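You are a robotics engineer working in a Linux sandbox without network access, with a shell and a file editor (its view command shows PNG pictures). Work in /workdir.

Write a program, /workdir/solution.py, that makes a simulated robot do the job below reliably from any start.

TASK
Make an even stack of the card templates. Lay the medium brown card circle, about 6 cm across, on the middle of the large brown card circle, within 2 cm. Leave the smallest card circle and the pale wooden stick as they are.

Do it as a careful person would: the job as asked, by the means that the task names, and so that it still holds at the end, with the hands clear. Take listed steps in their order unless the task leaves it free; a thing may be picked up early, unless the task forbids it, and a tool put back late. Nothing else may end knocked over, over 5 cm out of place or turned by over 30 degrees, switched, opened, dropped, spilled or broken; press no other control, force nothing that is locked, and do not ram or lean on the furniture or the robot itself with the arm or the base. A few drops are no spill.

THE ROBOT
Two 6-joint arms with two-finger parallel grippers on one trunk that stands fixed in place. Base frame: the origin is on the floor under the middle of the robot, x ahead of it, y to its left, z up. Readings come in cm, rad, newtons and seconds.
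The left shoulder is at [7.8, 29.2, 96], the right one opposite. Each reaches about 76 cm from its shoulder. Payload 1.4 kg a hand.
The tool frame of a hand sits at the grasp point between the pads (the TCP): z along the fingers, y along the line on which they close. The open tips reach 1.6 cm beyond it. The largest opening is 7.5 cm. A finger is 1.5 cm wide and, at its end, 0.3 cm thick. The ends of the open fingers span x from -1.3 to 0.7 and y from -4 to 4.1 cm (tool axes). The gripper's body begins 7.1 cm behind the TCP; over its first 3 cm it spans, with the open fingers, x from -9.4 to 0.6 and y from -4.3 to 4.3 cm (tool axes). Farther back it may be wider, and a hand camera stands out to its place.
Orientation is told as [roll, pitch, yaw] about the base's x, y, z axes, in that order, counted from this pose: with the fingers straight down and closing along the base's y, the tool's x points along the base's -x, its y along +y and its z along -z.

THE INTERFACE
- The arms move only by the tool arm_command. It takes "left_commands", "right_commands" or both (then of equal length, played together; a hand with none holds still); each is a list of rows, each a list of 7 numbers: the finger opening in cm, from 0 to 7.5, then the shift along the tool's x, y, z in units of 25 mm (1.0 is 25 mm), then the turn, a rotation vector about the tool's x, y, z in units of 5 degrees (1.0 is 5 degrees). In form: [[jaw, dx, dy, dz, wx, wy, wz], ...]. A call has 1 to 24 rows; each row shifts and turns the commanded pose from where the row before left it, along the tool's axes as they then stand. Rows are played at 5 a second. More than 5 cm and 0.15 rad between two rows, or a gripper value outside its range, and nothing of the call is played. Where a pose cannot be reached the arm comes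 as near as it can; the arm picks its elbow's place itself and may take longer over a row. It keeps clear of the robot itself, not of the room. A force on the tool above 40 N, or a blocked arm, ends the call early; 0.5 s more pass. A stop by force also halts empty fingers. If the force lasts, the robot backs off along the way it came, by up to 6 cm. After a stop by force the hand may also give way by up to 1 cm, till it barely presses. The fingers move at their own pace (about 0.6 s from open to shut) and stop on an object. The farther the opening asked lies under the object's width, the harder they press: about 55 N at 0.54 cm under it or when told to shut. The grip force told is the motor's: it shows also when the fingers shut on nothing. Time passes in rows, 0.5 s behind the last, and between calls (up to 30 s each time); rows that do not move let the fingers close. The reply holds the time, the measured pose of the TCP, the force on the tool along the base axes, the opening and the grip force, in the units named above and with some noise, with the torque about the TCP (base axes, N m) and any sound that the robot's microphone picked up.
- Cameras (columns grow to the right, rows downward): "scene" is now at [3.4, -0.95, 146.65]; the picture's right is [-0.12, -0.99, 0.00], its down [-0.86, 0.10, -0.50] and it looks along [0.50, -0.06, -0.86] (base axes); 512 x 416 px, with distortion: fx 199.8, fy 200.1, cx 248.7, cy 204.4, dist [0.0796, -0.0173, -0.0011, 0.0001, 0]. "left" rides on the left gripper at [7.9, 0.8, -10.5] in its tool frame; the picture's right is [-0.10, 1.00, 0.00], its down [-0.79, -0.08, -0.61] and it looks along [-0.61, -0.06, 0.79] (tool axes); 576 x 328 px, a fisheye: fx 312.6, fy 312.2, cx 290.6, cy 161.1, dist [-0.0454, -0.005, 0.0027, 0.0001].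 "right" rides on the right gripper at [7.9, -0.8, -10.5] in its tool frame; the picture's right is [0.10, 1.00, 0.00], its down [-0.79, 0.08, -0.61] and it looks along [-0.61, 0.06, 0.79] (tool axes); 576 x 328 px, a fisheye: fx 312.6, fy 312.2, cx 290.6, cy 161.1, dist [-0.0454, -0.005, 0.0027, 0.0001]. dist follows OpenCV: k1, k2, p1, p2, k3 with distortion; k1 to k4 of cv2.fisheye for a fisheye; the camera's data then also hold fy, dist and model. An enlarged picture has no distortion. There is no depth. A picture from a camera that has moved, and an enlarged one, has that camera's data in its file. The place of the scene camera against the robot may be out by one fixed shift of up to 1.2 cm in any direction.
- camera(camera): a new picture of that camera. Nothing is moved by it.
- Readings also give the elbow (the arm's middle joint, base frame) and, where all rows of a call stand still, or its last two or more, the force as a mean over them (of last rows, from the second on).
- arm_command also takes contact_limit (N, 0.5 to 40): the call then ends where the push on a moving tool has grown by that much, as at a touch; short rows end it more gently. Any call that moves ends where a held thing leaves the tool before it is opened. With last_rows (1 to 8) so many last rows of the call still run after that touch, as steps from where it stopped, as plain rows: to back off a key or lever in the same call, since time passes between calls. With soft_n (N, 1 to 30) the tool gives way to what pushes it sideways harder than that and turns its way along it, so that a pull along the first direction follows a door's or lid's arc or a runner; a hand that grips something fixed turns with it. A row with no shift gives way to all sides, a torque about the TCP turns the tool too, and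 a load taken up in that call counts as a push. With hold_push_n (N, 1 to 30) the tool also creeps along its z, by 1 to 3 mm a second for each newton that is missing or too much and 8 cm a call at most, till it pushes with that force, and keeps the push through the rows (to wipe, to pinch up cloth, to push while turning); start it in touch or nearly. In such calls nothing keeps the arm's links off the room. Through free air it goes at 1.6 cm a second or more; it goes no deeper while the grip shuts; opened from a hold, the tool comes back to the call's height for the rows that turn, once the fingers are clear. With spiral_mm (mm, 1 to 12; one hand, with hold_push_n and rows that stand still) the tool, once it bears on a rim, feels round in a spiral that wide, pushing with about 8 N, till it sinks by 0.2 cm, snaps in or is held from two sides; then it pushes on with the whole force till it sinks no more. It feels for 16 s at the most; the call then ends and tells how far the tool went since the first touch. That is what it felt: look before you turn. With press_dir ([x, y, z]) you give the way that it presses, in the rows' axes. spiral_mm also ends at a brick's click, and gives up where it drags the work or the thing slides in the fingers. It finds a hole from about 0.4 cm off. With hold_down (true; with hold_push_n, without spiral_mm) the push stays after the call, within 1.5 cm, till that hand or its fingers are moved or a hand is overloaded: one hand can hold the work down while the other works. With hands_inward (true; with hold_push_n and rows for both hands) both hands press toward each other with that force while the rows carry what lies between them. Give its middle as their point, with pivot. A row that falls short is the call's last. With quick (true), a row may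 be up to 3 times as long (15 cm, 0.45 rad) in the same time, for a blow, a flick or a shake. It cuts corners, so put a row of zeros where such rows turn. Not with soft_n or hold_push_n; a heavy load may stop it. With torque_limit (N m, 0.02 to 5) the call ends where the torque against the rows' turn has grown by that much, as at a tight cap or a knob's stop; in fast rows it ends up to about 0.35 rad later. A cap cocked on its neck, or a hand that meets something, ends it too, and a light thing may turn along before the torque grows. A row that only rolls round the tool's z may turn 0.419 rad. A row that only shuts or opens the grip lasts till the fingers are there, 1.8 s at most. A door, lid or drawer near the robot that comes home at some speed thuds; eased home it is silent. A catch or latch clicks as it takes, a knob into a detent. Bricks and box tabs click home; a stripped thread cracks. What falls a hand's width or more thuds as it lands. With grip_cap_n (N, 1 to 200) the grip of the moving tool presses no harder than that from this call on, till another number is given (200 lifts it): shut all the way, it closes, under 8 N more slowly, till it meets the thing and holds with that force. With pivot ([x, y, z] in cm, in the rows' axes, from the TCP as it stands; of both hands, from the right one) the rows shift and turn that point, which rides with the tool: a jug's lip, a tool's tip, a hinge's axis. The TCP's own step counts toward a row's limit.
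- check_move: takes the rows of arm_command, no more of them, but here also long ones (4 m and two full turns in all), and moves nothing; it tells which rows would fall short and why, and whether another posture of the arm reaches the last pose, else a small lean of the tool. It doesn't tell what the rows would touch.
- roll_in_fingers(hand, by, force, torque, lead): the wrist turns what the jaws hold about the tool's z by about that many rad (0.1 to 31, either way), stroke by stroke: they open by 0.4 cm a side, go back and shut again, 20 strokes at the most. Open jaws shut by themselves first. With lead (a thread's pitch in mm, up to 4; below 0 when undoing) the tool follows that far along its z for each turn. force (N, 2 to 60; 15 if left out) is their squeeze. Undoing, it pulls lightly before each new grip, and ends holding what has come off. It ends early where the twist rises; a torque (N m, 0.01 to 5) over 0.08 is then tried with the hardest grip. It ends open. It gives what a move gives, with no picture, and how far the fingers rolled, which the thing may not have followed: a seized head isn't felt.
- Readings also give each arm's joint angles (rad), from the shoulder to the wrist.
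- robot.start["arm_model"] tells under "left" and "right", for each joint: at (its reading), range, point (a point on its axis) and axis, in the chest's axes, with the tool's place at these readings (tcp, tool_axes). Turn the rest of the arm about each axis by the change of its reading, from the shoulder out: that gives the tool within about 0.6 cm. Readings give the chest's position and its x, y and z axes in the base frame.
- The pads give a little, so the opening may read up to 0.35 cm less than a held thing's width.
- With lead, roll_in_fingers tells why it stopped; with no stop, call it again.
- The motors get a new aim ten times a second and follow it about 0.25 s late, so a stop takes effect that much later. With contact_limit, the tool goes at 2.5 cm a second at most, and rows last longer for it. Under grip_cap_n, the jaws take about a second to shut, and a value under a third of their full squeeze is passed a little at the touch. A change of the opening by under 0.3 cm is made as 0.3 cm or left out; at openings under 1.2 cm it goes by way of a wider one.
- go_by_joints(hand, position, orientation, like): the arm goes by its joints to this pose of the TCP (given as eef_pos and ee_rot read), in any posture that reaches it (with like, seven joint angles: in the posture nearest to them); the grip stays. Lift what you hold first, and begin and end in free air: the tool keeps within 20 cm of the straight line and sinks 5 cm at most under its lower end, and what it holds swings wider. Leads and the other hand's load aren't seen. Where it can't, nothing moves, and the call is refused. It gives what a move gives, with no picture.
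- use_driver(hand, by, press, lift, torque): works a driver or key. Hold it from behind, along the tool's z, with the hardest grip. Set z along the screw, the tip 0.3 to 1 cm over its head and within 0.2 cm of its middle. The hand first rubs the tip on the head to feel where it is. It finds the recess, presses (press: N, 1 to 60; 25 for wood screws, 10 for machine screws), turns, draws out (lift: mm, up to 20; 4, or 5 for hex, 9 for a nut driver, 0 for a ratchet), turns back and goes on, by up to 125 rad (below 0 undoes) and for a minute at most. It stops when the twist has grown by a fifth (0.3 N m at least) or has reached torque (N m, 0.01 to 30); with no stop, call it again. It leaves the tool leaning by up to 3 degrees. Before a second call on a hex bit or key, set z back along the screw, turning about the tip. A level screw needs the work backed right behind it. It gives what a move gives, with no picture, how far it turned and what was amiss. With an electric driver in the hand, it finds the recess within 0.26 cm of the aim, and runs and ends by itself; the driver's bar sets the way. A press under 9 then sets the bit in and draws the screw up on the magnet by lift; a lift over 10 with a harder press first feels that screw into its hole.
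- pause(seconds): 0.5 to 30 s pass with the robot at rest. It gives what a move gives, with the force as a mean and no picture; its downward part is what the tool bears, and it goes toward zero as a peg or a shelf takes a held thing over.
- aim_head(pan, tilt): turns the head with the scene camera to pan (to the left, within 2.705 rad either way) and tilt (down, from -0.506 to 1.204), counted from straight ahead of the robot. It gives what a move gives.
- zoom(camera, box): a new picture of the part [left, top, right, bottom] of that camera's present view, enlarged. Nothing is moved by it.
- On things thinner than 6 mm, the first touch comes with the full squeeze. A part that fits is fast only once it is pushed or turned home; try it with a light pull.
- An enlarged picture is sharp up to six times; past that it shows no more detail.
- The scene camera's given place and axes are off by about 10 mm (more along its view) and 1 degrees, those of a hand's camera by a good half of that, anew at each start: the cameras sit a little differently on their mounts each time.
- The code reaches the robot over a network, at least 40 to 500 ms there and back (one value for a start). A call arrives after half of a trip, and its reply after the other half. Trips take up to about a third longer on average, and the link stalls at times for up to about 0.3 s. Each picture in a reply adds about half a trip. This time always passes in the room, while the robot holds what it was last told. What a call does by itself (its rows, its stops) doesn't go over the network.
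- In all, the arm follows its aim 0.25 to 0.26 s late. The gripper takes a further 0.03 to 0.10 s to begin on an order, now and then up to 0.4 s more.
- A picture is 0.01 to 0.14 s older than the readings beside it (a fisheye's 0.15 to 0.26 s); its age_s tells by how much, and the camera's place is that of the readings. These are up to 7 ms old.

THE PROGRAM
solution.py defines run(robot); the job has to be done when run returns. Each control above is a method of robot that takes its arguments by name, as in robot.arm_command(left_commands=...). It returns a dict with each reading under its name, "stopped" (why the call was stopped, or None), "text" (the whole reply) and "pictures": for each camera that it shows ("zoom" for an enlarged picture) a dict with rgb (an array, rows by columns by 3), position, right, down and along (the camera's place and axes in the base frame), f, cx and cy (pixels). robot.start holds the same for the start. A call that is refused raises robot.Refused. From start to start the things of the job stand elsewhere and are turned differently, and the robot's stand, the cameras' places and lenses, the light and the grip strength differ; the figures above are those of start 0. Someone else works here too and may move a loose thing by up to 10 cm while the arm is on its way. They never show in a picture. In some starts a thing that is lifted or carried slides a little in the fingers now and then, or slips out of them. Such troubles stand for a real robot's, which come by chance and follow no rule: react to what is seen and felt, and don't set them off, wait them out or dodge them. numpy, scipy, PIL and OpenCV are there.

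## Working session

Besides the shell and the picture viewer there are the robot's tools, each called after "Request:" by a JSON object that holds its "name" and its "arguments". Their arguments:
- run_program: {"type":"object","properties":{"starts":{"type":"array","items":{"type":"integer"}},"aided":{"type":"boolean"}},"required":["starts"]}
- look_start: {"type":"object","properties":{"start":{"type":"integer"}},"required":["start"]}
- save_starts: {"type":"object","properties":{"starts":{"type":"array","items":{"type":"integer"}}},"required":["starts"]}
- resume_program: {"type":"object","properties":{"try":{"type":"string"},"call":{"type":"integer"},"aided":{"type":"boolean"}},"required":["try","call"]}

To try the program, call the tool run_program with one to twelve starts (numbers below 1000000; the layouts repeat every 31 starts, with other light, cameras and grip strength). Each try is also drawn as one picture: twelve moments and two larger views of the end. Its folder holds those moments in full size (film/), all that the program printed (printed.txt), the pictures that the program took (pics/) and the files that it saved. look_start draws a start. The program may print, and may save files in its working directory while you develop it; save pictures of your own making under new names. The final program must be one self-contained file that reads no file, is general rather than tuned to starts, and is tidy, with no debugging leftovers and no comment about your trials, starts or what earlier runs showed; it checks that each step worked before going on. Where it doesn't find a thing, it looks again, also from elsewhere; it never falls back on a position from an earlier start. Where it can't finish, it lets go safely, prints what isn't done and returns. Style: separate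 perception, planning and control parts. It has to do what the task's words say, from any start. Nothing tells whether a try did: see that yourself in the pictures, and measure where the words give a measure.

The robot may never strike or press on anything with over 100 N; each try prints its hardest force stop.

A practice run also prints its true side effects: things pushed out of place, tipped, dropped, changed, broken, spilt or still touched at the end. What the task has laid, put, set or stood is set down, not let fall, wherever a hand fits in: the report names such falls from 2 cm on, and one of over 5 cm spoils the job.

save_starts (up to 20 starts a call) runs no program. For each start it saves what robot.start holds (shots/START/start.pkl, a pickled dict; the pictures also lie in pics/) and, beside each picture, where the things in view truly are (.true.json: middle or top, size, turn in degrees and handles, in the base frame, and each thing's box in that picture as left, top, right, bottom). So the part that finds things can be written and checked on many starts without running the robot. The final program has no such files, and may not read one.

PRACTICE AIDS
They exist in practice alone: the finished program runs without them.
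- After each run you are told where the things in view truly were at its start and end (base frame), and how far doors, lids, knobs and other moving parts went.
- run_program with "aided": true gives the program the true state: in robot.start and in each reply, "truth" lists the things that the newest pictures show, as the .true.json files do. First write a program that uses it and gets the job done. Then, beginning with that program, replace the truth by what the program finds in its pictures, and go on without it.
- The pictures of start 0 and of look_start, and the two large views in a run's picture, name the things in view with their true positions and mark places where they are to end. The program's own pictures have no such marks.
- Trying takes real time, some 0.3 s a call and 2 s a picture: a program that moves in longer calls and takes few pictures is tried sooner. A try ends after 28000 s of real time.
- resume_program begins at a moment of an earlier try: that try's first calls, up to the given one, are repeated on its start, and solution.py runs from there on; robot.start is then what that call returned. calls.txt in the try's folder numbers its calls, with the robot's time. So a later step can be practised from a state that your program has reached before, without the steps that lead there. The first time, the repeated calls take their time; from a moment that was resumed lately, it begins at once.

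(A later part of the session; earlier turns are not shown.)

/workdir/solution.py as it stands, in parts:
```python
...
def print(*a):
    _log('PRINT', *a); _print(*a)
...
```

Request:
{"name": "run_program", "arguments": {"starts": [3,4,5,8,11,12], "aided": true}}

```text
start 3: the program ran to its end; ended at 395 s after 260 calls; force stops 0; side effects: none; picture: runs/024_start3/film.png
truly, at the start (base frame, cm): medium card circle middle [45.5, 4.3, 75.3], its own corners [[43.3, 6.5, 75.3], [43.3, 2.2, 75.3], [47.7, 2.2, 75.3], [47.7, 6.5, 75.3]], 100% lying open; large card circle middle [33.0, -5.0, 75.3], its own corners [[27.3, 0.7, 75.3], [27.3, -10.7, 75.3], [38.7, -10.7, 75.3], [38.7, 0.7, 75.3]], 100% lying open; wooden stuffing stick middle [52.1, -6.2, 75.9], turned 3.0 degrees; small card circle middle [49.6, -1.1, 75.3], its own corners [[48.2, 0.3, 75.3], [48.2, -2.5, 75.3], [50.9, -2.5, 75.3], [50.9, 0.3, 75.3]], 100% lying open; short pencil middle [44.5, 14.5, 75.7], turned -78.0 degrees; pink felt sheet middle [32.2, 27.8, 75.4], its own corners [[20.7, 36.0, 75.1], [19.6, 22.8, 75.1], [39.0, 15.4, 75.5], [42.0, 42.1, 75.2]], 100% lying open; lilac felt sheet middle [31.4, 16.4, 75.4], its own corners [[21.8, 27.4, 75.3], [19.7, 5.8, 75.1], [40.6, 3.3, 75.4], [39.8, 29.8, 75.4]], 100% lying open; metal ruler middle [36.1, -18.3, 75.1], turned 14.0 degrees; purple felt offcut middle [50.6, 22.2, 75.5], its own corners [[47.3, 32.8, 75.4], [45.4, 12.1, 75.4], [57.5, 8.7, 75.4], [50.2, 35.2, 75.3]], 100% lying open; cutting mat middle [39.6, 10.6, 75.1], turned -90.0 degrees; drawing compass middle [55.1, 24.9, 75.7], turned -90.0 degrees; doll leg middle [47.4, 39.6, 77.1], turned to -0.0 degrees (shut -12.0, open 85.0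); pink felt circle middle [30.0, -27.5, 75.1], its own corners [[27.9, -25.4, 75.1], [27.9, -29.6, 75.1], [32.1, -29.6, 75.1], [32.1, -25.4, 75.1]], 100% lying open; small white felt dot middle [36.5, -28.5, 75.1], its own corners [[35.1, -27.1, 75.1], [35.1, -29.9, 75.1], [37.9, -29.9, 75.1], [37.9, -27.1, 75.1]], 100% lying open; bead-head pin middle [63.7, 28.0, 80.9], turned -90.0 degrees; bead-head pin middle [63.0, 30.2, 80.2], turned -90.0 degrees
truly, at the end (base frame, cm): medium card circle middle [41.0, -1.1, 75.4], its own corners [[38.5, 0.6, 75.4], [39.3, -3.7, 75.4], [43.6, -2.8, 75.4], [42.7, 1.4, 75.3]], 100% lying open; large card circle middle [33.0, -5.0, 75.3], its own corners [[27.3, 0.7, 75.3], [27.3, -10.8, 75.3], [38.7, -10.8, 75.3], [38.7, 0.7, 75.3]], 100% lying open; wooden stuffing stick middle [52.0, -6.2, 75.9], turned 3.0 degrees; small card circle middle [49.6, -1.1, 75.3], its own corners [[48.2, 0.2, 75.3], [48.2, -2.5, 75.3], [50.9, -2.5, 75.3], [50.9, 0.2, 75.3]], 100% lying open; lilac felt circle middle [30.0, -34.5, 75.1], its own corners [[27.9, -32.4, 75.1], [27.9, -36.6, 75.1], [32.1, -36.6, 75.1], [32.1, -32.4, 75.1]], 100% lying open; lilac felt circle middle [22.8, -35.0, 75.1], its own corners [[20.7, -32.9, 75.1], [20.7, -37.1, 75.1], [24.9, -37.1, 75.1], [24.9, -32.9, 75.1]], 100% lying open; pink felt sheet middle [32.2, 27.8, 75.4], its own corners [[20.7, 36.0, 75.1], [19.6, 22.8, 75.1], [39.0, 15.4, 75.5], [42.0, 42.1, 75.2]], 100% lying open; pink felt circle middle [30.0, -27.5, 75.1], its own corners [[27.9, -25.4, 75.1], [27.9, -29.6, 75.1], [32.1, -29.6, 75.1], [32.1, -25.4, 75.1]], 100% lying open; pink felt circle middle [22.8, -28.0, 75.1], its own corners [[20.7, -25.9, 75.1], [20.7, -30.1, 75.1], [24.9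, -30.1, 75.1], [24.9, -25.9, 75.1]], 100% lying open; coral felt flower middle [28.8, -41.8, 75.1], its own corners [[27.1, -39.5, 75.1], [26.0, -42.7, 75.1], [31.5, -42.7, 75.1], [30.5, -39.5, 75.1]], 100% lying open; small white felt dot middle [36.5, -28.5, 75.1], its own corners [[35.1, -27.1, 75.1], [35.1, -29.9, 75.1], [37.9, -29.9, 75.1], [37.9, -27.1, 75.1]], 100% lying open; small purple felt dot middle [22.0, -41.0, 75.1], its own corners [[20.6, -39.6, 75.1], [20.6, -42.4, 75.1], [23.4, -42.4, 75.1], [23.4, -39.6, 75.1]], 100% lying open; light felt leaf middle [36.5, -37.1, 75.1], its own corners [[35.2, -34.5, 75.1], [35.8, -38.4, 75.1], [37.8, -39.5, 75.1], [37.2, -35.6, 75.1]], 100% lying open; glue gun switch middle [30.0, -58.0, 87.6], slid to 0.0 (shut 0.0, open 1.2); pink felt flower middle [23.0, -47.0, 75.1], its own corners [[21.3, -44.7, 75.1], [20.2, -47.9, 75.1], [25.7, -47.9, 75.1], [24.7, -44.7, 75.1]], 100% lying open; lilac felt sheet middle [31.4, 16.4, 75.4], its own corners [[21.8, 27.4, 75.3], [19.7, 5.8, 75.1], [40.6, 3.2, 75.4], [39.8, 29.7, 75.4]], 100% lying open
truly, parts that move: doll leg turns from -12 (shut) to 85 (open) degrees: -0 at the start, -0 to -0 on the way, -0 at the end; glue gun switch slides from 0 (shut) to 12 (open) mm: 0 at the start, 0 to 0 on the way, 0 at the end; compass leg turns from 8 (shut) to 90 (open) degrees: 48.1 at the start, 48.1 to 48.1 on the way, 48.1 at the end
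Setback: the right arm was held up: out of reach.
Setback: the right arm was held up: out of reach.
Setback: the right arm was held up: out of reach.
Setback: the right arm was held up: out of reach.
Setback: the right arm was held up: out of reach.
Setback: the right arm was held up: out of reach.
Setback: the right arm was held up: out of reach.
Setback: the right arm was held up: out of reach.
Setback: the right arm was held up: out of reach.
Not done: the medium card is not stacked on the large one; the medium card is 9.3 cm from the middle of the large one.

start 4: the program ran to its end; ended at 122 s after 119 calls; force stops 0; side effects: none; picture: runs/024_start4/film.png
truly, at the start (base frame, cm): medium card circle middle [45.5, -5.7, 75.3], its own corners [[43.3, -3.5, 75.3], [43.3, -7.8, 75.3], [47.6, -7.8, 75.3], [47.7, -3.5, 75.3]], 100% lying open; large card circle middle [33.0, -15.0, 75.3], its own corners [[27.3, -9.3, 75.3], [27.3, -20.7, 75.3], [38.7, -20.7, 75.3], [38.7, -9.3, 75.3]], 100% lying open; wooden stuffing stick middle [50.8, -18.8, 75.9], turned 6.0 degrees; small card circle middle [49.6, -11.1, 75.3], its own corners [[48.2, -9.7, 75.3], [48.2, -12.5, 75.3], [50.9, -12.5, 75.3], [50.9, -9.7, 75.3]], 100% lying open; lilac felt sheet middle [31.4, 6.4, 75.4], its own corners [[21.8, 17.4, 75.3], [19.7, -4.2, 75.1], [40.6, -6.7, 75.4], [39.8, 19.8, 75.4]], 100% lying open; pink felt sheet middle [32.2, 17.8, 75.4], its own corners [[20.7, 26.0, 75.1], [19.6, 12.8, 75.1], [39.0, 5.4, 75.5], [42.0, 32.1, 75.2]], 100% lying open; cutting mat middle [39.6, 0.6, 75.1], turned -90.0 degrees; short pencil middle [44.5, 4.5, 75.7], turned -78.0 degrees; metal ruler middle [36.1, -28.3, 75.1], turned 14.0 degrees; purple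 felt offcut middle [50.6, 12.2, 75.5], its own corners [[47.3, 22.8, 75.4], [45.4, 2.1, 75.4], [57.5, -1.3, 75.4], [50.2, 25.2, 75.3]], 100% lying open; doll leg middle [47.4, 29.6, 77.1], turned to -0.0 degrees (shut -12.0, open 85.0); drawing compass middle [55.1, 14.9, 75.7], turned -90.0 degrees; pink felt circle middle [30.0, -37.5, 75.1], its own corners [[27.9, -35.4, 75.1], [27.9, -39.6, 75.1], [32.1, -39.6, 75.1], [32.1, -35.4, 75.1]], 100% lying open; blue felt offcut middle [37.1, 36.1, 75.1], its own corners [[27.6, 31.6, 75.1], [25.5, 26.8, 75.1], [43.6, 28.7, 75.1], [44.7, 54.1, 75.1]], 100% lying open; small white felt dot middle [36.5, -38.5, 75.1], its own corners [[35.1, -37.1, 75.1], [35.1, -39.9, 75.1], [37.9, -39.9, 75.1], [37.9, -37.1, 75.1]], 100% lying open; pink felt circle middle [22.8, -38.0, 75.1], its own corners [[20.7, -35.9, 75.1], [20.7, -40.1, 75.1], [24.9, -40.1, 75.1], [24.9, -35.9, 75.1]], 100% lying open
truly, at the end (base frame, cm): medium card circle middle [33.6, -14.2, 75.4], its own corners [[30.8, -12.9, 75.4], [32.3, -17.0, 75.4], [36.3, -15.5, 75.4], [34.8, -11.4, 75.4]], 100% lying open; large card circle middle [33.6, -14.4, 75.3], its own corners [[27.9, -8.6, 75.3], [27.8, -20.1, 75.3], [39.3, -20.2, 75.3], [39.4, -8.7, 75.3]], 100% lying open; wooden stuffing stick middle [50.8, -18.8, 75.9], turned 6.0 degrees; small card circle middle [49.6, -11.1, 75.3], its own corners [[48.2, -9.7, 75.3], [48.2, -12.5, 75.3], [50.9, -12.5, 75.3], [50.9, -9.7, 75.3]], 100% lying open; pink felt circle middle [30.0, -37.5, 75.1], its own corners [[27.9, -35.4, 75.1], [27.9, -39.6, 75.1], [32.1, -39.6, 75.1], [32.1, -35.4, 75.1]], 100% lying open; pink felt circle middle [22.8, -38.0, 75.1], its own corners [[20.7, -35.9, 75.1],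 [20.7, -40.1, 75.1], [24.9, -40.1, 75.1], [24.9, -35.9, 75.1]], 100% lying open; metal ruler middle [36.1, -28.3, 75.1], turned 14.0 degrees; blue felt offcut middle [37.1, 36.1, 75.1], its own corners [[27.6, 31.6, 75.1], [25.5, 26.8, 75.1], [43.6, 28.7, 75.1], [44.7, 54.1, 75.1]], 100% lying open; small white felt dot middle [36.5, -38.5, 75.1], its own corners [[35.1, -37.1, 75.1], [35.1, -39.9, 75.1], [37.9, -39.9, 75.1], [37.9, -37.1, 75.1]], 100% lying open; lilac felt circle middle [30.0, -44.5, 75.1], its own corners [[27.9, -42.4, 75.1], [27.9, -46.6, 75.1], [32.1, -46.6, 75.1], [32.1, -42.4, 75.1]], 100% lying open; doll ear middle [49.5, 48.9, 97.4], turned to 0.4 degrees (shut -60.0, open 60.0); lilac felt circle middle [22.8, -45.0, 75.1], its own corners [[20.7, -42.9, 75.1], [20.7, -47.1, 75.1], [24.9, -47.1, 75.1], [24.9, -42.9, 75.1]], 100% lying open; pink felt sheet middle [32.2, 17.8, 75.4], its own corners [[20.7, 26.0, 75.1], [19.6, 12.8, 75.1], [39.0, 5.4, 75.5], [42.0, 32.1, 75.2]], 100% lying open; rolled felt strip middle [35.7, 46.9, 76.3], its own corners [[37.3, 46.2, 77.4], [36.4, 45.6, 75.2], [34.5, 48.0, 75.4], [35.3, 48.6, 77.5]], 30% lying open; near doll arm middle [46.5, 44.5, 81.7], turned to 0.0 degrees (shut -40.0, open 170.0); doll leg middle [47.4, 29.6, 77.1], turned to -0.0 degrees (shut -12.0, open 85.0)
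truly, parts that move: doll leg turns from -12 (shut) to 85 (open) degrees: -0 at the start, -0 to -0 on the way, -0 at the end; doll ear turns from -60 (shut) to 60 (open) degrees: 0.1 at the start, 0.1 to 0.4 on the way, 0.4 at the end; near doll arm turns from -40 (shut) to 170 (open) degrees: 0 at the start, 0 to 0 on the way, 0 at the end; compass leg turns from 8 (shut) to 90 (open) degrees: 48.1 at the start, 48.1 to 48.1 on the way, 48.1 at the end
Setback: the right arm was held up: out of reach.
The medium card lies 0.3 cm from the middle of the large one.

start 5: the program ran to its end; ended at 361 s after 257 calls; force stops 0; side effects: none; picture: runs/024_start5/film.png
truly, at the start (base frame, cm): medium card circle middle [45.5, -0.7, 75.3], its own corners [[43.3, 1.5, 75.3], [43.3, -2.8, 75.3], [47.7, -2.8, 75.3], [47.7, 1.5, 75.3]], 100% lying open; large card circle middle [33.0, -10.0, 75.3], its own corners [[27.3, -4.3, 75.3], [27.3, -15.7, 75.3], [38.7, -15.7, 75.3], [38.7, -4.3, 75.3]], 100% lying open; wooden stuffing stick middle [50.2, -12.8, 75.9], turned 165.0 degrees; small card circle middle [49.6, -6.1, 75.3], its own corners [[48.2, -4.7, 75.3], [48.2, -7.5, 75.3], [50.9, -7.5, 75.3], [50.9, -4.7, 75.3]], 100% lying open; metal ruler middle [36.1, -23.3, 75.1], turned 14.0 degrees; pink felt circle middle [30.0, -32.5, 75.1], its own corners [[27.9, -30.4, 75.1], [27.9, -34.6, 75.1], [32.1, -34.6, 75.1], [32.1, -30.4, 75.1]], 100% lying open; small white felt dot middle [36.5, -33.5, 75.1], its own corners [[35.1, -32.1, 75.1], [35.1, -34.9, 75.1], [37.9, -34.9, 75.1], [37.9, -32.1, 75.1]], 100% lying open; lilac felt sheet middle [31.4, 11.4, 75.4], its own corners [[21.8, 22.4, 75.3], [19.7, 0.8, 75.1], [40.6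, -1.7, 75.4], [39.8, 24.8, 75.4]], 100% lying open; pink felt circle middle [22.8, -33.0, 75.1], its own corners [[20.7, -30.9, 75.1], [20.7, -35.1, 75.1], [24.9, -35.1, 75.1], [24.9, -30.9, 75.1]], 100% lying open; pink felt sheet middle [32.2, 22.8, 75.4], its own corners [[20.7, 31.0, 75.1], [19.6, 17.8, 75.1], [39.0, 10.4, 75.5], [42.0, 37.1, 75.2]], 100% lying open; lilac felt circle middle [30.0, -39.5, 75.1], its own corners [[27.9, -37.4, 75.1], [27.9, -41.6, 75.1], [32.1, -41.6, 75.1], [32.1, -37.4, 75.1]], 100% lying open; cutting mat middle [39.6, 5.6, 75.1], turned -90.0 degrees; short pencil middle [44.5, 9.5, 75.7], turned -78.0 degrees; light felt leaf middle [36.5, -42.1, 75.1], its own corners [[35.1, -39.5, 75.1], [35.8, -43.4, 75.1], [37.8, -44.5, 75.1], [37.2, -40.6, 75.1]], 100% lying open; doll bonnet middle [51.0, -37.4, 75.8], its own corners [[45.6, -31.6, 75.1], [45.6, -43.4, 75.1], [56.4, -43.4, 75.1], [56.4, -31.6, 75.1]], 94% lying open; lilac felt circle middle [22.8, -40.0, 75.1], its own corners [[20.7, -37.9, 75.1], [20.7, -42.1, 75.1], [24.9, -42.1, 75.1], [24.9, -37.9, 75.1]], 100% lying open
truly, at the end (base frame, cm): medium card circle middle [40.7, -6.1, 75.4], its own corners [[38.2, -4.3, 75.4], [38.9, -8.6, 75.5], [43.1, -8.0, 75.4], [42.5, -3.7, 75.3]], 100% lying open; large card circle middle [33.0, -10.0, 75.3], its own corners [[27.3, -4.3, 75.3], [27.3, -15.8, 75.3], [38.7, -15.8, 75.3], [38.7, -4.3, 75.3]], 100% lying open; wooden stuffing stick middle [50.2, -12.8, 75.9], turned 165.0 degrees; small card circle middle [49.6, -6.1, 75.3], its own corners [[48.2, -4.8, 75.3], [48.2, -7.5, 75.3], [50.9, -7.5, 75.3], [50.9, -4.8, 75.3]], 100% lying open; pink felt circle middle [30.0, -32.5, 75.1], its own corners [[27.9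, -30.4, 75.1], [27.9, -34.6, 75.1], [32.1, -34.6, 75.1], [32.1, -30.4, 75.1]], 100% lying open; pink felt circle middle [22.8, -33.0, 75.1], its own corners [[20.7, -30.9, 75.1], [20.7, -35.1, 75.1], [24.9, -35.1, 75.1], [24.9, -30.9, 75.1]], 100% lying open; lilac felt circle middle [30.0, -39.5, 75.1], its own corners [[27.9, -37.4, 75.1], [27.9, -41.6, 75.1], [32.1, -41.6, 75.1], [32.1, -37.4, 75.1]], 100% lying open; lilac felt circle middle [22.8, -40.0, 75.1], its own corners [[20.7, -37.9, 75.1], [20.7, -42.1, 75.1], [24.9, -42.1, 75.1], [24.9, -37.9, 75.1]], 100% lying open; pink felt sheet middle [32.2, 22.8, 75.4], its own corners [[20.7, 31.0, 75.1], [19.6, 17.8, 75.1], [39.0, 10.4, 75.5], [42.0, 37.1, 75.2]], 100% lying open; small white felt dot middle [36.5, -33.5, 75.1], its own corners [[35.1, -32.1, 75.1], [35.1, -34.9, 75.1], [37.9, -34.9, 75.1], [37.9, -32.1, 75.1]], 100% lying open; metal ruler middle [36.1, -23.3, 75.1], turned 14.0 degrees; blue felt offcut middle [37.1, 41.1, 75.1], its own corners [[27.7, 36.6, 75.1], [25.5, 31.8, 75.1], [43.6, 33.7, 75.1], [44.7, 59.1, 75.1]], 100% lying open; light felt leaf middle [36.5, -42.1, 75.1], its own corners [[35.1, -39.5, 75.1], [35.8, -43.4, 75.1], [37.8, -44.5, 75.1], [37.2, -40.6, 75.1]], 100% lying open; small purple felt dot middle [22.0, -46.0, 75.1], its own corners [[20.6, -44.6, 75.1], [20.6, -47.4, 75.1], [23.4, -47.4, 75.1], [23.4, -44.6, 75.1]], 100% lying open; coral felt flower middle [28.8, -46.8, 75.1], its own corners [[27.1, -44.5, 75.1], [26.0, -47.7, 75.1], [31.5, -47.7, 75.1], [30.5, -44.5, 75.1]], 100% lying open; doll leg middle [47.4, 34.6, 77.1], turned to -0.0 degrees (shut -12.0, open 85.0)
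truly, parts that move: doll leg turns from -12 (shut) to 85 (open) degrees: -0 at the start, -0 to -0 on the way, -0 at the end; compass leg turns from 8 (shut) to 90 (open) degrees: 48.1 at the start, 48.1 to 48.1 on the way, 48.1 at the end; doll ear turns from -60 (shut) to 60 (open) degrees: 0.5 at the start, 0.5 to 0.5 on the way, 0.5 at the end
Setback: the right arm was held up: out of reach.
Setback: the right arm was held up: out of reach.
Setback: the right arm was held up: out of reach.
Setback: the right arm was held up: out of reach.
Setback: the right arm was held up: out of reach.
Setback: the right arm was held up: out of reach.
Setback: the right arm was held up: out of reach.
Setback: the right arm was held up: out of reach.
Setback: the right arm was held up: out of reach.
Not done: the medium card is not stacked on the large one; the medium card is 8.7 cm from the middle of the large one.

start 8: the program ran to its end; ended at 422 s after 365 calls; force stops 0; side effects: none; picture: runs/024_start8/film.png
truly, at the start (base frame, cm): medium card circle middle [50.5, 9.3, 75.3], its own corners [[48.3, 11.5, 75.3], [48.3, 7.2, 75.3], [52.7, 7.2, 75.3], [52.7, 11.5, 75.3]], 100% lying open; large card circle middle [38.0, 0.0, 75.3], its own corners [[32.3, 5.7, 75.3], [32.3, -5.7, 75.3], [43.7, -5.7, 75.3], [43.7, 5.7, 75.3]], 100% lying open; wooden stuffing stick middle [54.0, 1.3, 75.9], turned -136.0 degrees; small card circle middle [54.6, 3.9, 75.3], its own corners [[53.2, 5.3, 75.3], [53.2, 2.5, 75.3], [55.9, 2.5, 75.3], [55.9, 5.3, 75.3]], 100% lying open; lilac felt sheet middle [36.4, 21.4, 75.4], its own corners [[26.8, 32.4, 75.3], [24.7, 10.8, 75.1], [45.6, 8.3, 75.4], [44.8, 34.8, 75.4]], 100% lying open; metal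 ruler middle [41.1, -13.3, 75.1], turned 14.0 degrees; pink felt sheet middle [37.2, 32.8, 75.4], its own corners [[25.8, 41.0, 75.1], [24.6, 27.8, 75.1], [44.0, 20.4, 75.5], [47.0, 47.1, 75.2]], 100% lying open; cutting mat middle [44.6, 15.6, 75.1], turned -90.0 degrees; pink felt circle middle [35.0, -22.5, 75.1], its own corners [[32.9, -20.4, 75.1], [32.9, -24.6, 75.1], [37.1, -24.6, 75.1], [37.1, -20.4, 75.1]], 100% lying open; short pencil middle [49.5, 19.5, 75.7], turned -78.0 degrees; pink felt circle middle [27.8, -23.0, 75.1], its own corners [[25.7, -20.9, 75.1], [25.7, -25.1, 75.1], [29.9, -25.1, 75.1], [29.9, -20.9, 75.1]], 100% lying open; small white felt dot middle [41.5, -23.5, 75.1], its own corners [[40.1, -22.1, 75.1], [40.1, -24.9, 75.1], [42.9, -24.9, 75.1], [42.9, -22.1, 75.1]], 100% lying open; purple felt offcut middle [55.6, 27.2, 75.5], its own corners [[52.3, 37.8, 75.4], [50.4, 17.1, 75.4], [62.5, 13.7, 75.4], [55.2, 40.2, 75.3]], 100% lying open; lilac felt circle middle [35.0, -29.5, 75.1], its own corners [[32.9, -27.4, 75.1], [32.9, -31.6, 75.1], [37.1, -31.6, 75.1], [37.1, -27.4, 75.1]], 100% lying open; lilac felt circle middle [27.8, -30.0, 75.1], its own corners [[25.7, -27.9, 75.1], [25.7, -32.1, 75.1], [29.9, -32.1, 75.1], [29.9, -27.9, 75.1]], 100% lying open; drawing compass middle [60.1, 29.9, 75.7], turned -90.0 degrees
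truly, at the end (base frame, cm): medium card circle middle [45.0, 1.9, 75.4], its own corners [[42.3, 3.4, 75.4], [43.4, -0.8, 75.4], [47.6, 0.3, 75.4], [46.5, 4.5, 75.4]], 100% lying open; large card circle middle [37.6, -0.3, 75.3], its own corners [[32.0, 5.6, 75.3], [31.7, -5.9, 75.3], [43.2, -6.2, 75.3], [43.5, 5.2, 75.3]], 100% lying open; wooden stuffing stick middle [53.9, 1.3, 75.9], turned -136.0 degrees; small card circle middle [54.6, 3.9, 75.3], its own corners [[53.2, 5.3, 75.3], [53.2, 2.5, 75.3], [55.9, 2.5, 75.3], [55.9, 5.3, 75.3]], 100% lying open; lilac felt circle middle [27.8, -30.0, 75.1], its own corners [[25.7, -27.9, 75.1], [25.7, -32.1, 75.1], [29.9, -32.1, 75.1], [29.9, -27.9, 75.1]], 100% lying open; small purple felt dot middle [27.0, -36.0, 75.1], its own corners [[25.6, -34.6, 75.1], [25.6, -37.4, 75.1], [28.4, -37.4, 75.1], [28.4, -34.6, 75.1]], 100% lying open; glue gun switch middle [35.0, -53.0, 87.6], slid to 0.0 (shut 0.0, open 1.2); lilac felt circle middle [35.0, -29.5, 75.1], its own corners [[32.9, -27.4, 75.1], [32.9, -31.6, 75.1], [37.1, -31.6, 75.1], [37.1, -27.4, 75.1]], 100% lying open; coral felt flower middle [33.8, -36.8, 75.1], its own corners [[32.1, -34.5, 75.1], [31.0, -37.7, 75.1], [36.6, -37.7, 75.1], [35.5, -34.5, 75.1]], 100% lying open; pink felt circle middle [27.8, -23.0, 75.1], its own corners [[25.7, -20.9, 75.1], [25.7, -25.1, 75.1], [29.9, -25.1, 75.1], [29.9, -20.9, 75.1]], 100% lying open; pink felt sheet middle [37.2, 32.8, 75.4], its own corners [[25.8, 41.0, 75.1], [24.6, 27.8, 75.1], [44.0, 20.4, 75.5], [47.0, 47.1, 75.2]], 100% lying open; pink felt flower middle [28.0, -42.0, 75.1], its own corners [[26.3, -39.7, 75.1], [25.2, -42.9, 75.1], [30.7, -42.9, 75.1], [29.7, -39.7, 75.1]], 100% lying open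; glue gun trigger middle [35.0, -51.2, 82.1], slid to -0.0 (shut 0.0, open 1.2); pink felt circle middle [35.0, -22.5, 75.1], its own corners [[32.9, -20.4, 75.1], [32.9, -24.6, 75.1], [37.1, -24.6, 75.1], [37.1, -20.4, 75.1]], 100% lying open; lilac felt sheet middle [36.4, 21.4, 75.4], its own corners [[26.8, 32.4, 75.3], [24.7, 10.8, 75.1], [45.6, 8.3, 75.4], [44.8, 34.7, 75.4]], 100% lying open; light felt leaf middle [41.5, -32.1, 75.1], its own corners [[40.2, -29.6, 75.1], [40.8, -33.4, 75.1], [42.8, -34.5, 75.1], [42.2, -30.6, 75.1]], 100% lying open
truly, parts that move: glue gun trigger slides from 0 (shut) to 12 (open) mm: -0 at the start, -0 to -0 on the way, -0 at the end; glue gun switch slides from 0 (shut) to 12 (open) mm: 0 at the start, 0 to 0 on the way, 0 at the end; compass leg turns from 8 (shut) to 90 (open) degrees: 48.1 at the start, 48.1 to 48.1 on the way, 48.1 at the end
Setback: the medium card pushed the large one instead of riding up.
Setback: the right arm was held up: out of reach.
Setback: the right arm was held up: out of reach.
Setback: the right arm was held up: out of reach.
Setback: the right arm was held up: out of reach.
Setback: the right arm was held up: out of reach.
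Setback: the right arm was held up: out of reach.
Setback: the right arm was held up: out of reach.
Setback: the right arm was held up: out of reach.
Not done: the medium card is not stacked on the large one; the medium card is 7.8 cm from the middle of the large one.

start 11: the program ran to its end; ended at 81 s after 75 calls; force stops 0; side effects: none; picture: runs/024_start11/film.png
truly, at the start (base frame, cm): medium card circle middle [50.5, 4.3, 75.3], its own corners [[48.3, 6.5, 75.3], [48.3, 2.2, 75.3], [52.7, 2.2, 75.3], [52.7, 6.5, 75.3]], 100% lying open; large card circle middle [38.0, -5.0, 75.3], its own corners [[32.3, 0.7, 75.3], [32.3, -10.7, 75.3], [43.7, -10.7, 75.3], [43.7, 0.7, 75.3]], 100% lying open; wooden stuffing stick middle [51.5, -7.0, 75.9], turned -131.0 degrees; small card circle middle [54.6, -1.1, 75.3], its own corners [[53.2, 0.3, 75.3], [53.2, -2.5, 75.3], [55.9, -2.5, 75.3], [55.9, 0.3, 75.3]], 100% lying open; lilac felt sheet middle [36.4, 16.4, 75.4], its own corners [[26.8, 27.4, 75.3], [24.7, 5.8, 75.1], [45.6, 3.3, 75.4], [44.8, 29.8, 75.4]], 100% lying open; pink felt sheet middle [37.2, 27.8, 75.4], its own corners [[25.7, 36.0, 75.1], [24.6, 22.8, 75.1], [44.0, 15.4, 75.5], [47.0, 42.1, 75.2]], 100% lying open; cutting mat middle [44.6, 10.6, 75.1], turned -90.0 degrees; short pencil middle [49.5, 14.5, 75.7], turned -78.0 degrees; metal ruler middle [41.2, -18.2, 75.1], turned 14.0 degrees; pink felt circle middle [35.0, -27.5, 75.1], its own corners [[32.9, -25.4, 75.1], [32.9, -29.6, 75.1], [37.1, -29.6, 75.1], [37.1, -25.4, 75.1]], 100% lying open; pink felt circle middle [27.8, -28.0, 75.1], its own corners [[25.7, -25.9, 75.1], [25.7, -30.1, 75.1], [29.9, -30.1, 75.1], [29.9, -25.9, 75.1]],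 100% lying open; purple felt offcut middle [55.6, 22.2, 75.5], its own corners [[52.3, 32.8, 75.4], [50.4, 12.1, 75.4], [62.5, 8.7, 75.4], [55.2, 35.2, 75.3]], 100% lying open; small white felt dot middle [41.5, -28.5, 75.1], its own corners [[40.1, -27.1, 75.1], [40.1, -29.9, 75.1], [42.9, -29.9, 75.1], [42.9, -27.1, 75.1]], 100% lying open; drawing compass middle [60.1, 24.9, 75.7], turned -90.0 degrees; doll leg middle [52.4, 39.6, 77.1], turned to -0.0 degrees (shut -12.0, open 85.0); lilac felt circle middle [35.0, -34.5, 75.1], its own corners [[32.9, -32.4, 75.1], [32.9, -36.6, 75.1], [37.1, -36.6, 75.1], [37.1, -32.4, 75.1]], 100% lying open
truly, at the end (base frame, cm): medium card circle middle [38.0, -5.0, 75.4], its own corners [[35.6, -3.2, 75.4], [36.1, -7.4, 75.4], [40.4, -6.9, 75.4], [39.9, -2.6, 75.4]], 100% lying open; large card circle middle [38.1, -5.1, 75.3], its own corners [[32.3, 0.6, 75.3], [32.4, -10.8, 75.3], [43.8, -10.8, 75.3], [43.8, 0.7, 75.3]], 100% lying open; wooden stuffing stick middle [51.5, -7.0, 75.9], turned -132.0 degrees; small card circle middle [54.5, -1.1, 75.3], its own corners [[53.2, 0.3, 75.3], [53.2, -2.5, 75.3], [55.9, -2.5, 75.3], [55.9, 0.3, 75.3]], 100% lying open; lilac felt circle middle [27.8, -35.0, 75.1], its own corners [[25.7, -32.9, 75.1], [25.7, -37.1, 75.1], [29.9, -37.1, 75.1], [29.9, -32.9, 75.1]], 100% lying open; pink felt circle middle [27.8, -28.0, 75.1], its own corners [[25.7, -25.9, 75.1], [25.7, -30.1, 75.1], [29.9, -30.1, 75.1], [29.9, -25.9, 75.1]], 100% lying open; lilac felt circle middle [35.0, -34.5, 75.1], its own corners [[32.9, -32.4, 75.1], [32.9, -36.6, 75.1], [37.1, -36.6, 75.1], [37.1, -32.4, 75.1]], 100% lying open; pink felt circle middle [35.0, -27.5, 75.1], its own corners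 [[32.9, -25.4, 75.1], [32.9, -29.6, 75.1], [37.1, -29.6, 75.1], [37.1, -25.4, 75.1]], 100% lying open; small purple felt dot middle [27.0, -41.0, 75.1], its own corners [[25.6, -39.6, 75.1], [25.6, -42.4, 75.1], [28.4, -42.4, 75.1], [28.4, -39.6, 75.1]], 100% lying open; pink felt sheet middle [37.2, 27.8, 75.4], its own corners [[25.7, 36.0, 75.1], [24.6, 22.8, 75.1], [44.0, 15.4, 75.5], [47.0, 42.1, 75.2]], 100% lying open; coral felt flower middle [33.8, -41.8, 75.1], its own corners [[32.1, -39.5, 75.1], [31.0, -42.7, 75.1], [36.6, -42.7, 75.1], [35.5, -39.5, 75.1]], 100% lying open; small white felt dot middle [41.5, -28.5, 75.1], its own corners [[40.1, -27.1, 75.1], [40.1, -29.9, 75.1], [42.9, -29.9, 75.1], [42.9, -27.1, 75.1]], 100% lying open; pink felt flower middle [28.0, -47.0, 75.1], its own corners [[26.3, -44.7, 75.1], [25.2, -47.9, 75.1], [30.8, -47.9, 75.1], [29.7, -44.7, 75.1]], 100% lying open; light felt leaf middle [41.5, -37.0, 75.1], its own corners [[40.2, -34.5, 75.1], [40.8, -38.4, 75.1], [42.8, -39.5, 75.1], [42.2, -35.6, 75.1]], 100% lying open; glue gun switch middle [35.0, -58.0, 87.6], slid to 0.0 (shut 0.0, open 1.2); lilac felt sheet middle [36.4, 16.4, 75.4], its own corners [[26.8, 27.4, 75.3], [24.7, 5.8, 75.1], [45.6, 3.3, 75.4], [44.8, 29.8, 75.4]], 100% lying open
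truly, parts that move: doll leg turns from -12 (shut) to 85 (open) degrees: -0 at the start, -0 to -0 on the way, -0 at the end; glue gun trigger slides from 0 (shut) to 12 (open) mm: -0 at the start, -0 to -0 on the way, -0 at the end; compass leg turns from 8 (shut) to 90 (open) degrees: 48.1 at the start, 48.1 to 48.1 on the way, 48.1 at the end; glue gun switch slides from 0 (shut) to 12 (open) mm: 0 at the start, 0 to 0 on the way, 0 at the end
The medium card lies 0.2 cm from the middle of the large one.

start 12: the program ran to its end; ended at 433 s after 351 calls; force stops 0; side effects: none; picture: runs/024_start12/film.png
truly, at the start (base frame, cm): medium card circle middle [45.5, 9.3, 75.3], its own corners [[43.3, 11.5, 75.3], [43.3, 7.2, 75.3], [47.7, 7.2, 75.3], [47.7, 11.5, 75.3]], 100% lying open; large card circle middle [33.0, 0.0, 75.3], its own corners [[27.3, 5.7, 75.3], [27.3, -5.7, 75.3], [38.7, -5.7, 75.3], [38.7, 5.7, 75.3]], 100% lying open; wooden stuffing stick middle [47.5, -3.5, 75.9], turned 14.0 degrees; small card circle middle [49.6, 3.9, 75.3], its own corners [[48.2, 5.3, 75.3], [48.2, 2.5, 75.3], [50.9, 2.5, 75.3], [50.9, 5.3, 75.3]], 100% lying open; lilac felt sheet middle [31.4, 21.4, 75.4], its own corners [[21.8, 32.4, 75.3], [19.7, 10.8, 75.1], [40.6, 8.3, 75.4], [39.8, 34.8, 75.4]], 100% lying open; cutting mat middle [39.6, 15.6, 75.1], turned -90.0 degrees; short pencil middle [44.5, 19.5, 75.7], turned -78.0 degrees; pink felt sheet middle [32.2, 32.8, 75.4], its own corners [[20.8, 41.0, 75.1], [19.6, 27.8, 75.1], [39.0, 20.4, 75.5], [42.0, 47.1, 75.2]], 100% lying open; metal ruler middle [36.1, -13.3, 75.1], turned 14.0 degrees; purple felt offcut middle [50.6, 27.2, 75.5], its own corners [[47.3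, 37.8, 75.4], [45.4, 17.1, 75.4], [57.5, 13.7, 75.4], [50.2, 40.2, 75.3]], 100% lying open; pink felt circle middle [30.0, -22.5, 75.1], its own corners [[27.9, -20.4, 75.1], [27.9, -24.6, 75.1], [32.1, -24.6, 75.1], [32.1, -20.4, 75.1]], 100% lying open; pink felt circle middle [22.8, -23.0, 75.1], its own corners [[20.7, -20.9, 75.1], [20.7, -25.1, 75.1], [24.9, -25.1, 75.1], [24.9, -20.9, 75.1]], 100% lying open; drawing compass middle [55.1, 29.9, 75.7], turned -90.0 degrees; small white felt dot middle [36.5, -23.5, 75.1], its own corners [[35.1, -22.1, 75.1], [35.1, -24.9, 75.1], [37.9, -24.9, 75.1], [37.9, -22.1, 75.1]], 100% lying open; doll leg middle [47.4, 44.6, 77.1], turned to -0.0 degrees (shut -12.0, open 85.0); lilac felt circle middle [30.0, -29.5, 75.1], its own corners [[27.9, -27.4, 75.1], [27.9, -31.6, 75.1], [32.1, -31.6, 75.1], [32.1, -27.4, 75.1]], 100% lying open
truly, at the end (base frame, cm): medium card circle middle [40.1, 3.9, 75.4], its own corners [[37.2, 4.8, 75.5], [39.3, 1.0, 75.5], [43.1, 3.1, 75.4], [41.0, 6.9, 75.4]], 100% lying open; large card circle middle [33.0, 0.0, 75.3], its own corners [[27.2, 5.7, 75.3], [27.2, -5.8, 75.3], [38.7, -5.8, 75.3], [38.7, 5.7, 75.3]], 100% lying open; wooden stuffing stick middle [47.4, -3.5, 75.9], turned 14.0 degrees; small card circle middle [49.6, 3.9, 75.3], its own corners [[48.2, 5.2, 75.3], [48.2, 2.5, 75.3], [50.9, 2.5, 75.3], [50.9, 5.2, 75.3]], 100% lying open; glue gun switch middle [30.0, -53.0, 87.6], slid to 0.0 (shut 0.0, open 1.2); lilac felt circle middle [30.0, -29.5, 75.1], its own corners [[27.9, -27.4, 75.1], [27.9, -31.6, 75.1], [32.1, -31.6, 75.1], [32.1, -27.4, 75.1]], 100% lying open; lilac felt circle middle [22.8, -30.0, 75.1], its own corners [[20.7, -27.9, 75.1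], [20.7, -32.1, 75.1], [24.9, -32.1, 75.1], [24.9, -27.9, 75.1]], 100% lying open; pink felt sheet middle [32.2, 32.8, 75.4], its own corners [[20.8, 41.0, 75.1], [19.6, 27.8, 75.1], [39.0, 20.4, 75.5], [42.0, 47.1, 75.2]], 100% lying open; coral felt flower middle [28.8, -36.8, 75.1], its own corners [[27.1, -34.5, 75.1], [26.0, -37.7, 75.1], [31.6, -37.7, 75.1], [30.5, -34.5, 75.1]], 100% lying open; small purple felt dot middle [22.0, -36.0, 75.1], its own corners [[20.6, -34.6, 75.1], [20.6, -37.4, 75.1], [23.4, -37.4, 75.1], [23.4, -34.6, 75.1]], 100% lying open; glue gun trigger middle [30.0, -51.2, 82.1], slid to -0.0 (shut 0.0, open 1.2); light felt leaf middle [36.5, -32.1, 75.1], its own corners [[35.2, -29.5, 75.1], [35.8, -33.4, 75.1], [37.8, -34.5, 75.1], [37.2, -30.6, 75.1]], 100% lying open; pink felt circle middle [22.8, -23.0, 75.1], its own corners [[20.7, -20.9, 75.1], [20.7, -25.1, 75.1], [24.9, -25.1, 75.1], [24.9, -20.9, 75.1]], 100% lying open; pink felt circle middle [30.0, -22.5, 75.1], its own corners [[27.9, -20.4, 75.1], [27.9, -24.6, 75.1], [32.1, -24.6, 75.1], [32.1, -20.4, 75.1]], 100% lying open; pink felt flower middle [23.0, -42.0, 75.1], its own corners [[21.3, -39.7, 75.1], [20.2, -42.9, 75.1], [25.7, -42.9, 75.1], [24.7, -39.7, 75.1]], 100% lying open; lilac felt sheet middle [31.4, 21.4, 75.4], its own corners [[21.8, 32.4, 75.3], [19.7, 10.8, 75.1], [40.6, 8.3, 75.4], [39.8, 34.8, 75.4]], 100% lying open
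truly, parts that move: doll leg turns from -12 (shut) to 85 (open) degrees: -0 at the start, -0 to -0 on the way, -0 at the end; glue gun trigger slides from 0 (shut) to 12 (open) mm: -0 at the start, -0 to -0 on the way, -0 at the end; compass leg turns from 8 (shut) to 90 (open) degrees: 48.1 at the start, 48.1 to 48.1 on the way, 48.1 at the end; glue gun switch slides from 0 (shut) to 12 (open) mm: 0 at the start, 0 to 0 on the way, 0 at the end
Setback: the right arm was held up: out of reach.
Setback: the right arm was held up: out of reach.
Setback: the right arm was held up: out of reach.
Setback: the right arm was held up: out of reach.
Setback: the right arm was held up: out of reach.
Setback: the right arm was held up: out of reach.
Setback: the right arm was held up: out of reach.
Setback: the right arm was held up: out of reach.
Setback: the right arm was held up: out of reach.
Not done: the medium card is not stacked on the large one; the medium card is 8.3 cm from the middle of the large one.
```

```bash
cd /workdir && for r in 3 5 8 12 4; do echo "== $r"; grep -n -m1 -B9 'PRINT Setback: the right' runs/024_start$r/log.txt | cut -c1-170 | grep -v TRACK; grep -m1 plan_holder runs/024_start$r/log.txt;  grep -m1 plan_slider runs/024_start$r/log.txt; done; ls runs/024_start3; grep -n -i 'reach' runs/024_start3/calls.txt | head -3
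```

```text
== 3
61-   plan_holder (-5.93,-2.27) z=[ 0.41  0.16 -0.9 ] x=[ 0.84 -0.46  0.3 ] cpu 0.1
62- approach(right, ., ., False, (-5.93,-2.27))
63-right come_near((28.34,-6.53), .)
64-   [35] go_by_joints t=54.9 r n=0 tip=[23.44 -8.27 86.05] F=[1.6, 0.9, 0.8] w=7.5
65-   [36] arm_command t=57.1 r n=4 tip=[23.41 -8.38 85.97] F=[1.3, 2.2, 0.4] w=0.0
66-   [37] camera t=None TRUE L=(33.00,-5.00) M-L=(8.70,3.50) |9.38| mz=75.4 lz=75.3
68-   [38] arm_command t=59.5 r n=8 tip=[24.81 -7.92 83.71] F=[-0.9, 0.6, 2.2] w=0.0
69:PRINT Setback: the right arm was held up: out of reach.
   plan_holder (-5.93,-2.27) z=[ 0.41  0.16 -0.9 ] x=[ 0.84 -0.46  0.3 ] cpu 0.1
   plan_slider z=[ 0.04 -0.33 -0.94] x=[-0.71  0.66 -0.26] cpu 0.0
== 5
66-   plan_holder (-6.18,-0.49) z=[ 0.44  0.03 -0.9 ] x=[ 0.78 -0.52  0.36] cpu 0.1
67- approach(right, ., ., False, (-6.18,-0.49))
68-right come_near((27.86,-10.85), .)
69-   [38] go_by_joints t=54.9 r n=0 tip=[ 22.57 -11.15  86.09] F=[0.2, 3.0, 0.4] w=7.5
70-   [39] arm_command t=57.4 r n=4 tip=[ 22.55 -11.26  85.96] F=[-0.5, 1.0, -0.7] w=0.0
71-   [40] camera t=None TRUE L=(33.00,-10.00) M-L=(8.80,3.30) |9.40| mz=75.4 lz=75.3
73-   [41] arm_command t=59.3 r n=8 tip=[ 23.3  -11.05  84.08] F=[-0.1, 0.1, 2.5] w=0.0
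74:PRINT Setback: the right arm was held up: out of reach.
   plan_holder (-6.18,-0.49) z=[ 0.44  0.03 -0.9 ] x=[ 0.78 -0.52  0.36] cpu 0.1
   plan_slider z=[ 0.08 -0.39 -0.92] x=[-0.69  0.64 -0.34] cpu 0.0
== 8
182-   plan_holder (-6.13,-0.96) z=[ 0.43  0.07 -0.9 ] x=[ 0.82 -0.44  0.36] cpu 0.1
183- approach(right, ., ., False, (-6.13,-0.96))
184-right come_near((31.81,-2.70), .)
185-   [111] go_by_joints t=130.2 r n=0 tip=[26.65 -3.31 86.34] F=[-0.8, 0.4, 1.9] w=7.49
186-   [112] arm_command t=132.1 r n=4 tip=[26.67 -3.3  86.33] F=[0.1, 0.5, 0.7] w=0.0
187-   [113] camera t=None TRUE L=(37.70,-0.30) M-L=(9.20,1.40) |9.31| mz=75.4 lz=75.3
189-   [114] arm_command t=133.7 r n=8 tip=[27.47 -2.59 83.84] F=[-2.4, -2.7, 1.2] w=0.0
190:PRINT Setback: the right arm was held up: out of reach.
   plan_holder (-6.13,-0.96) z=[ 0.43  0.07 -0.9 ] x=[ 0.82 -0.44  0.36] cpu 0.1
   plan_slider z=[ 0.12 -0.33 -0.94] x=[-0.69  0.65 -0.32] cpu 0.0
== 12
88-   plan_holder (-5.73,-2.28) z=[ 0.41  0.16 -0.9 ] x=[ 0.86 -0.4   0.32] cpu 0.1
89- approach(right, ., ., False, (-5.73,-2.28))
90-right come_near((29.37,-2.09), .)
91-   [56] go_by_joints t=69.6 r n=0 tip=[24.46 -3.76 86.31] F=[0.9, -3.0, 1.6] w=7.49
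92-   [57] arm_command t=71.6 r n=4 tip=[24.48 -3.95 86.21] F=[0.2, -0.5, 0.9] w=0.0
93-   [58] camera t=None TRUE L=(33.00,0.00) M-L=(8.50,3.40) |9.15| mz=75.4 lz=75.3
95-   [59] arm_command t=73.4 r n=8 tip=[25.69 -3.56 83.96] F=[-0.9, -2.1, 2.1] w=0.0
96:PRINT Setback: the right arm was held up: out of reach.
   plan_holder (-5.73,-2.28) z=[ 0.41  0.16 -0.9 ] x=[ 0.86 -0.4   0.32] cpu 0.1
   plan_slider z=[-0.01 -0.28 -0.96] x=[-0.72  0.67 -0.18] cpu 0.0
== 4
73-   plan_holder (-6.03,-0.53) z=[ 0.44  0.04 -0.9 ] x=[ 0.73 -0.59  0.33] cpu 0.1
74- approach(right, ., ., False, (-6.03,-0.53))
75-right come_near((26.81,-14.84), .)
76-   [44] go_by_joints t=47.6 r n=0 tip=[ 21.48 -15.28  86.03] F=[-0.6, 2.5, -1.2] w=7.5
77-   [45] arm_command t=49.4 r n=4 tip=[ 21.52 -15.22  86.03] F=[0.5, 2.9, 0.4] w=0.0
78-   [46] camera t=None TRUE L=(33.00,-15.00) M-L=(8.50,3.30) |9.12| mz=75.4 lz=75.3
80-   [47] arm_command t=50.7 r n=7 tip=[ 22.8  -15.37  83.94] F=[-0.9, 1.7, -0.1] w=0.0
81:PRINT Setback: the right arm was held up: out of reach.
   plan_holder (-6.03,-0.53) z=[ 0.44  0.04 -0.9 ] x=[ 0.73 -0.59  0.33] cpu 0.1
   plan_slider z=[ 0.09 -0.43 -0.9 ] x=[-0.68  0.63 -0.37] cpu 0.0
calls.txt
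dbg.pkl
film
film.png
log.txt
pics
printed.txt
solution.py
```

```bash
cd /workdir && cat dev/main.py > solution.py && cat >> solution.py <<'EOF'

def run(robot):
    np.set_printoptions(precision=2, suppress=True, linewidth=170)
    print(robot.start.keys())
    r = robot.pause(seconds=0.5)
    print(r['text'])
    rows=[[0,0,0,0.5,0,0,0]]*8
    print(robot.check_move(right_commands=rows)['text'])
    print(robot.arm_command(right_commands=rows[:5])['text'])
EOF
```

```text
(no output)
```

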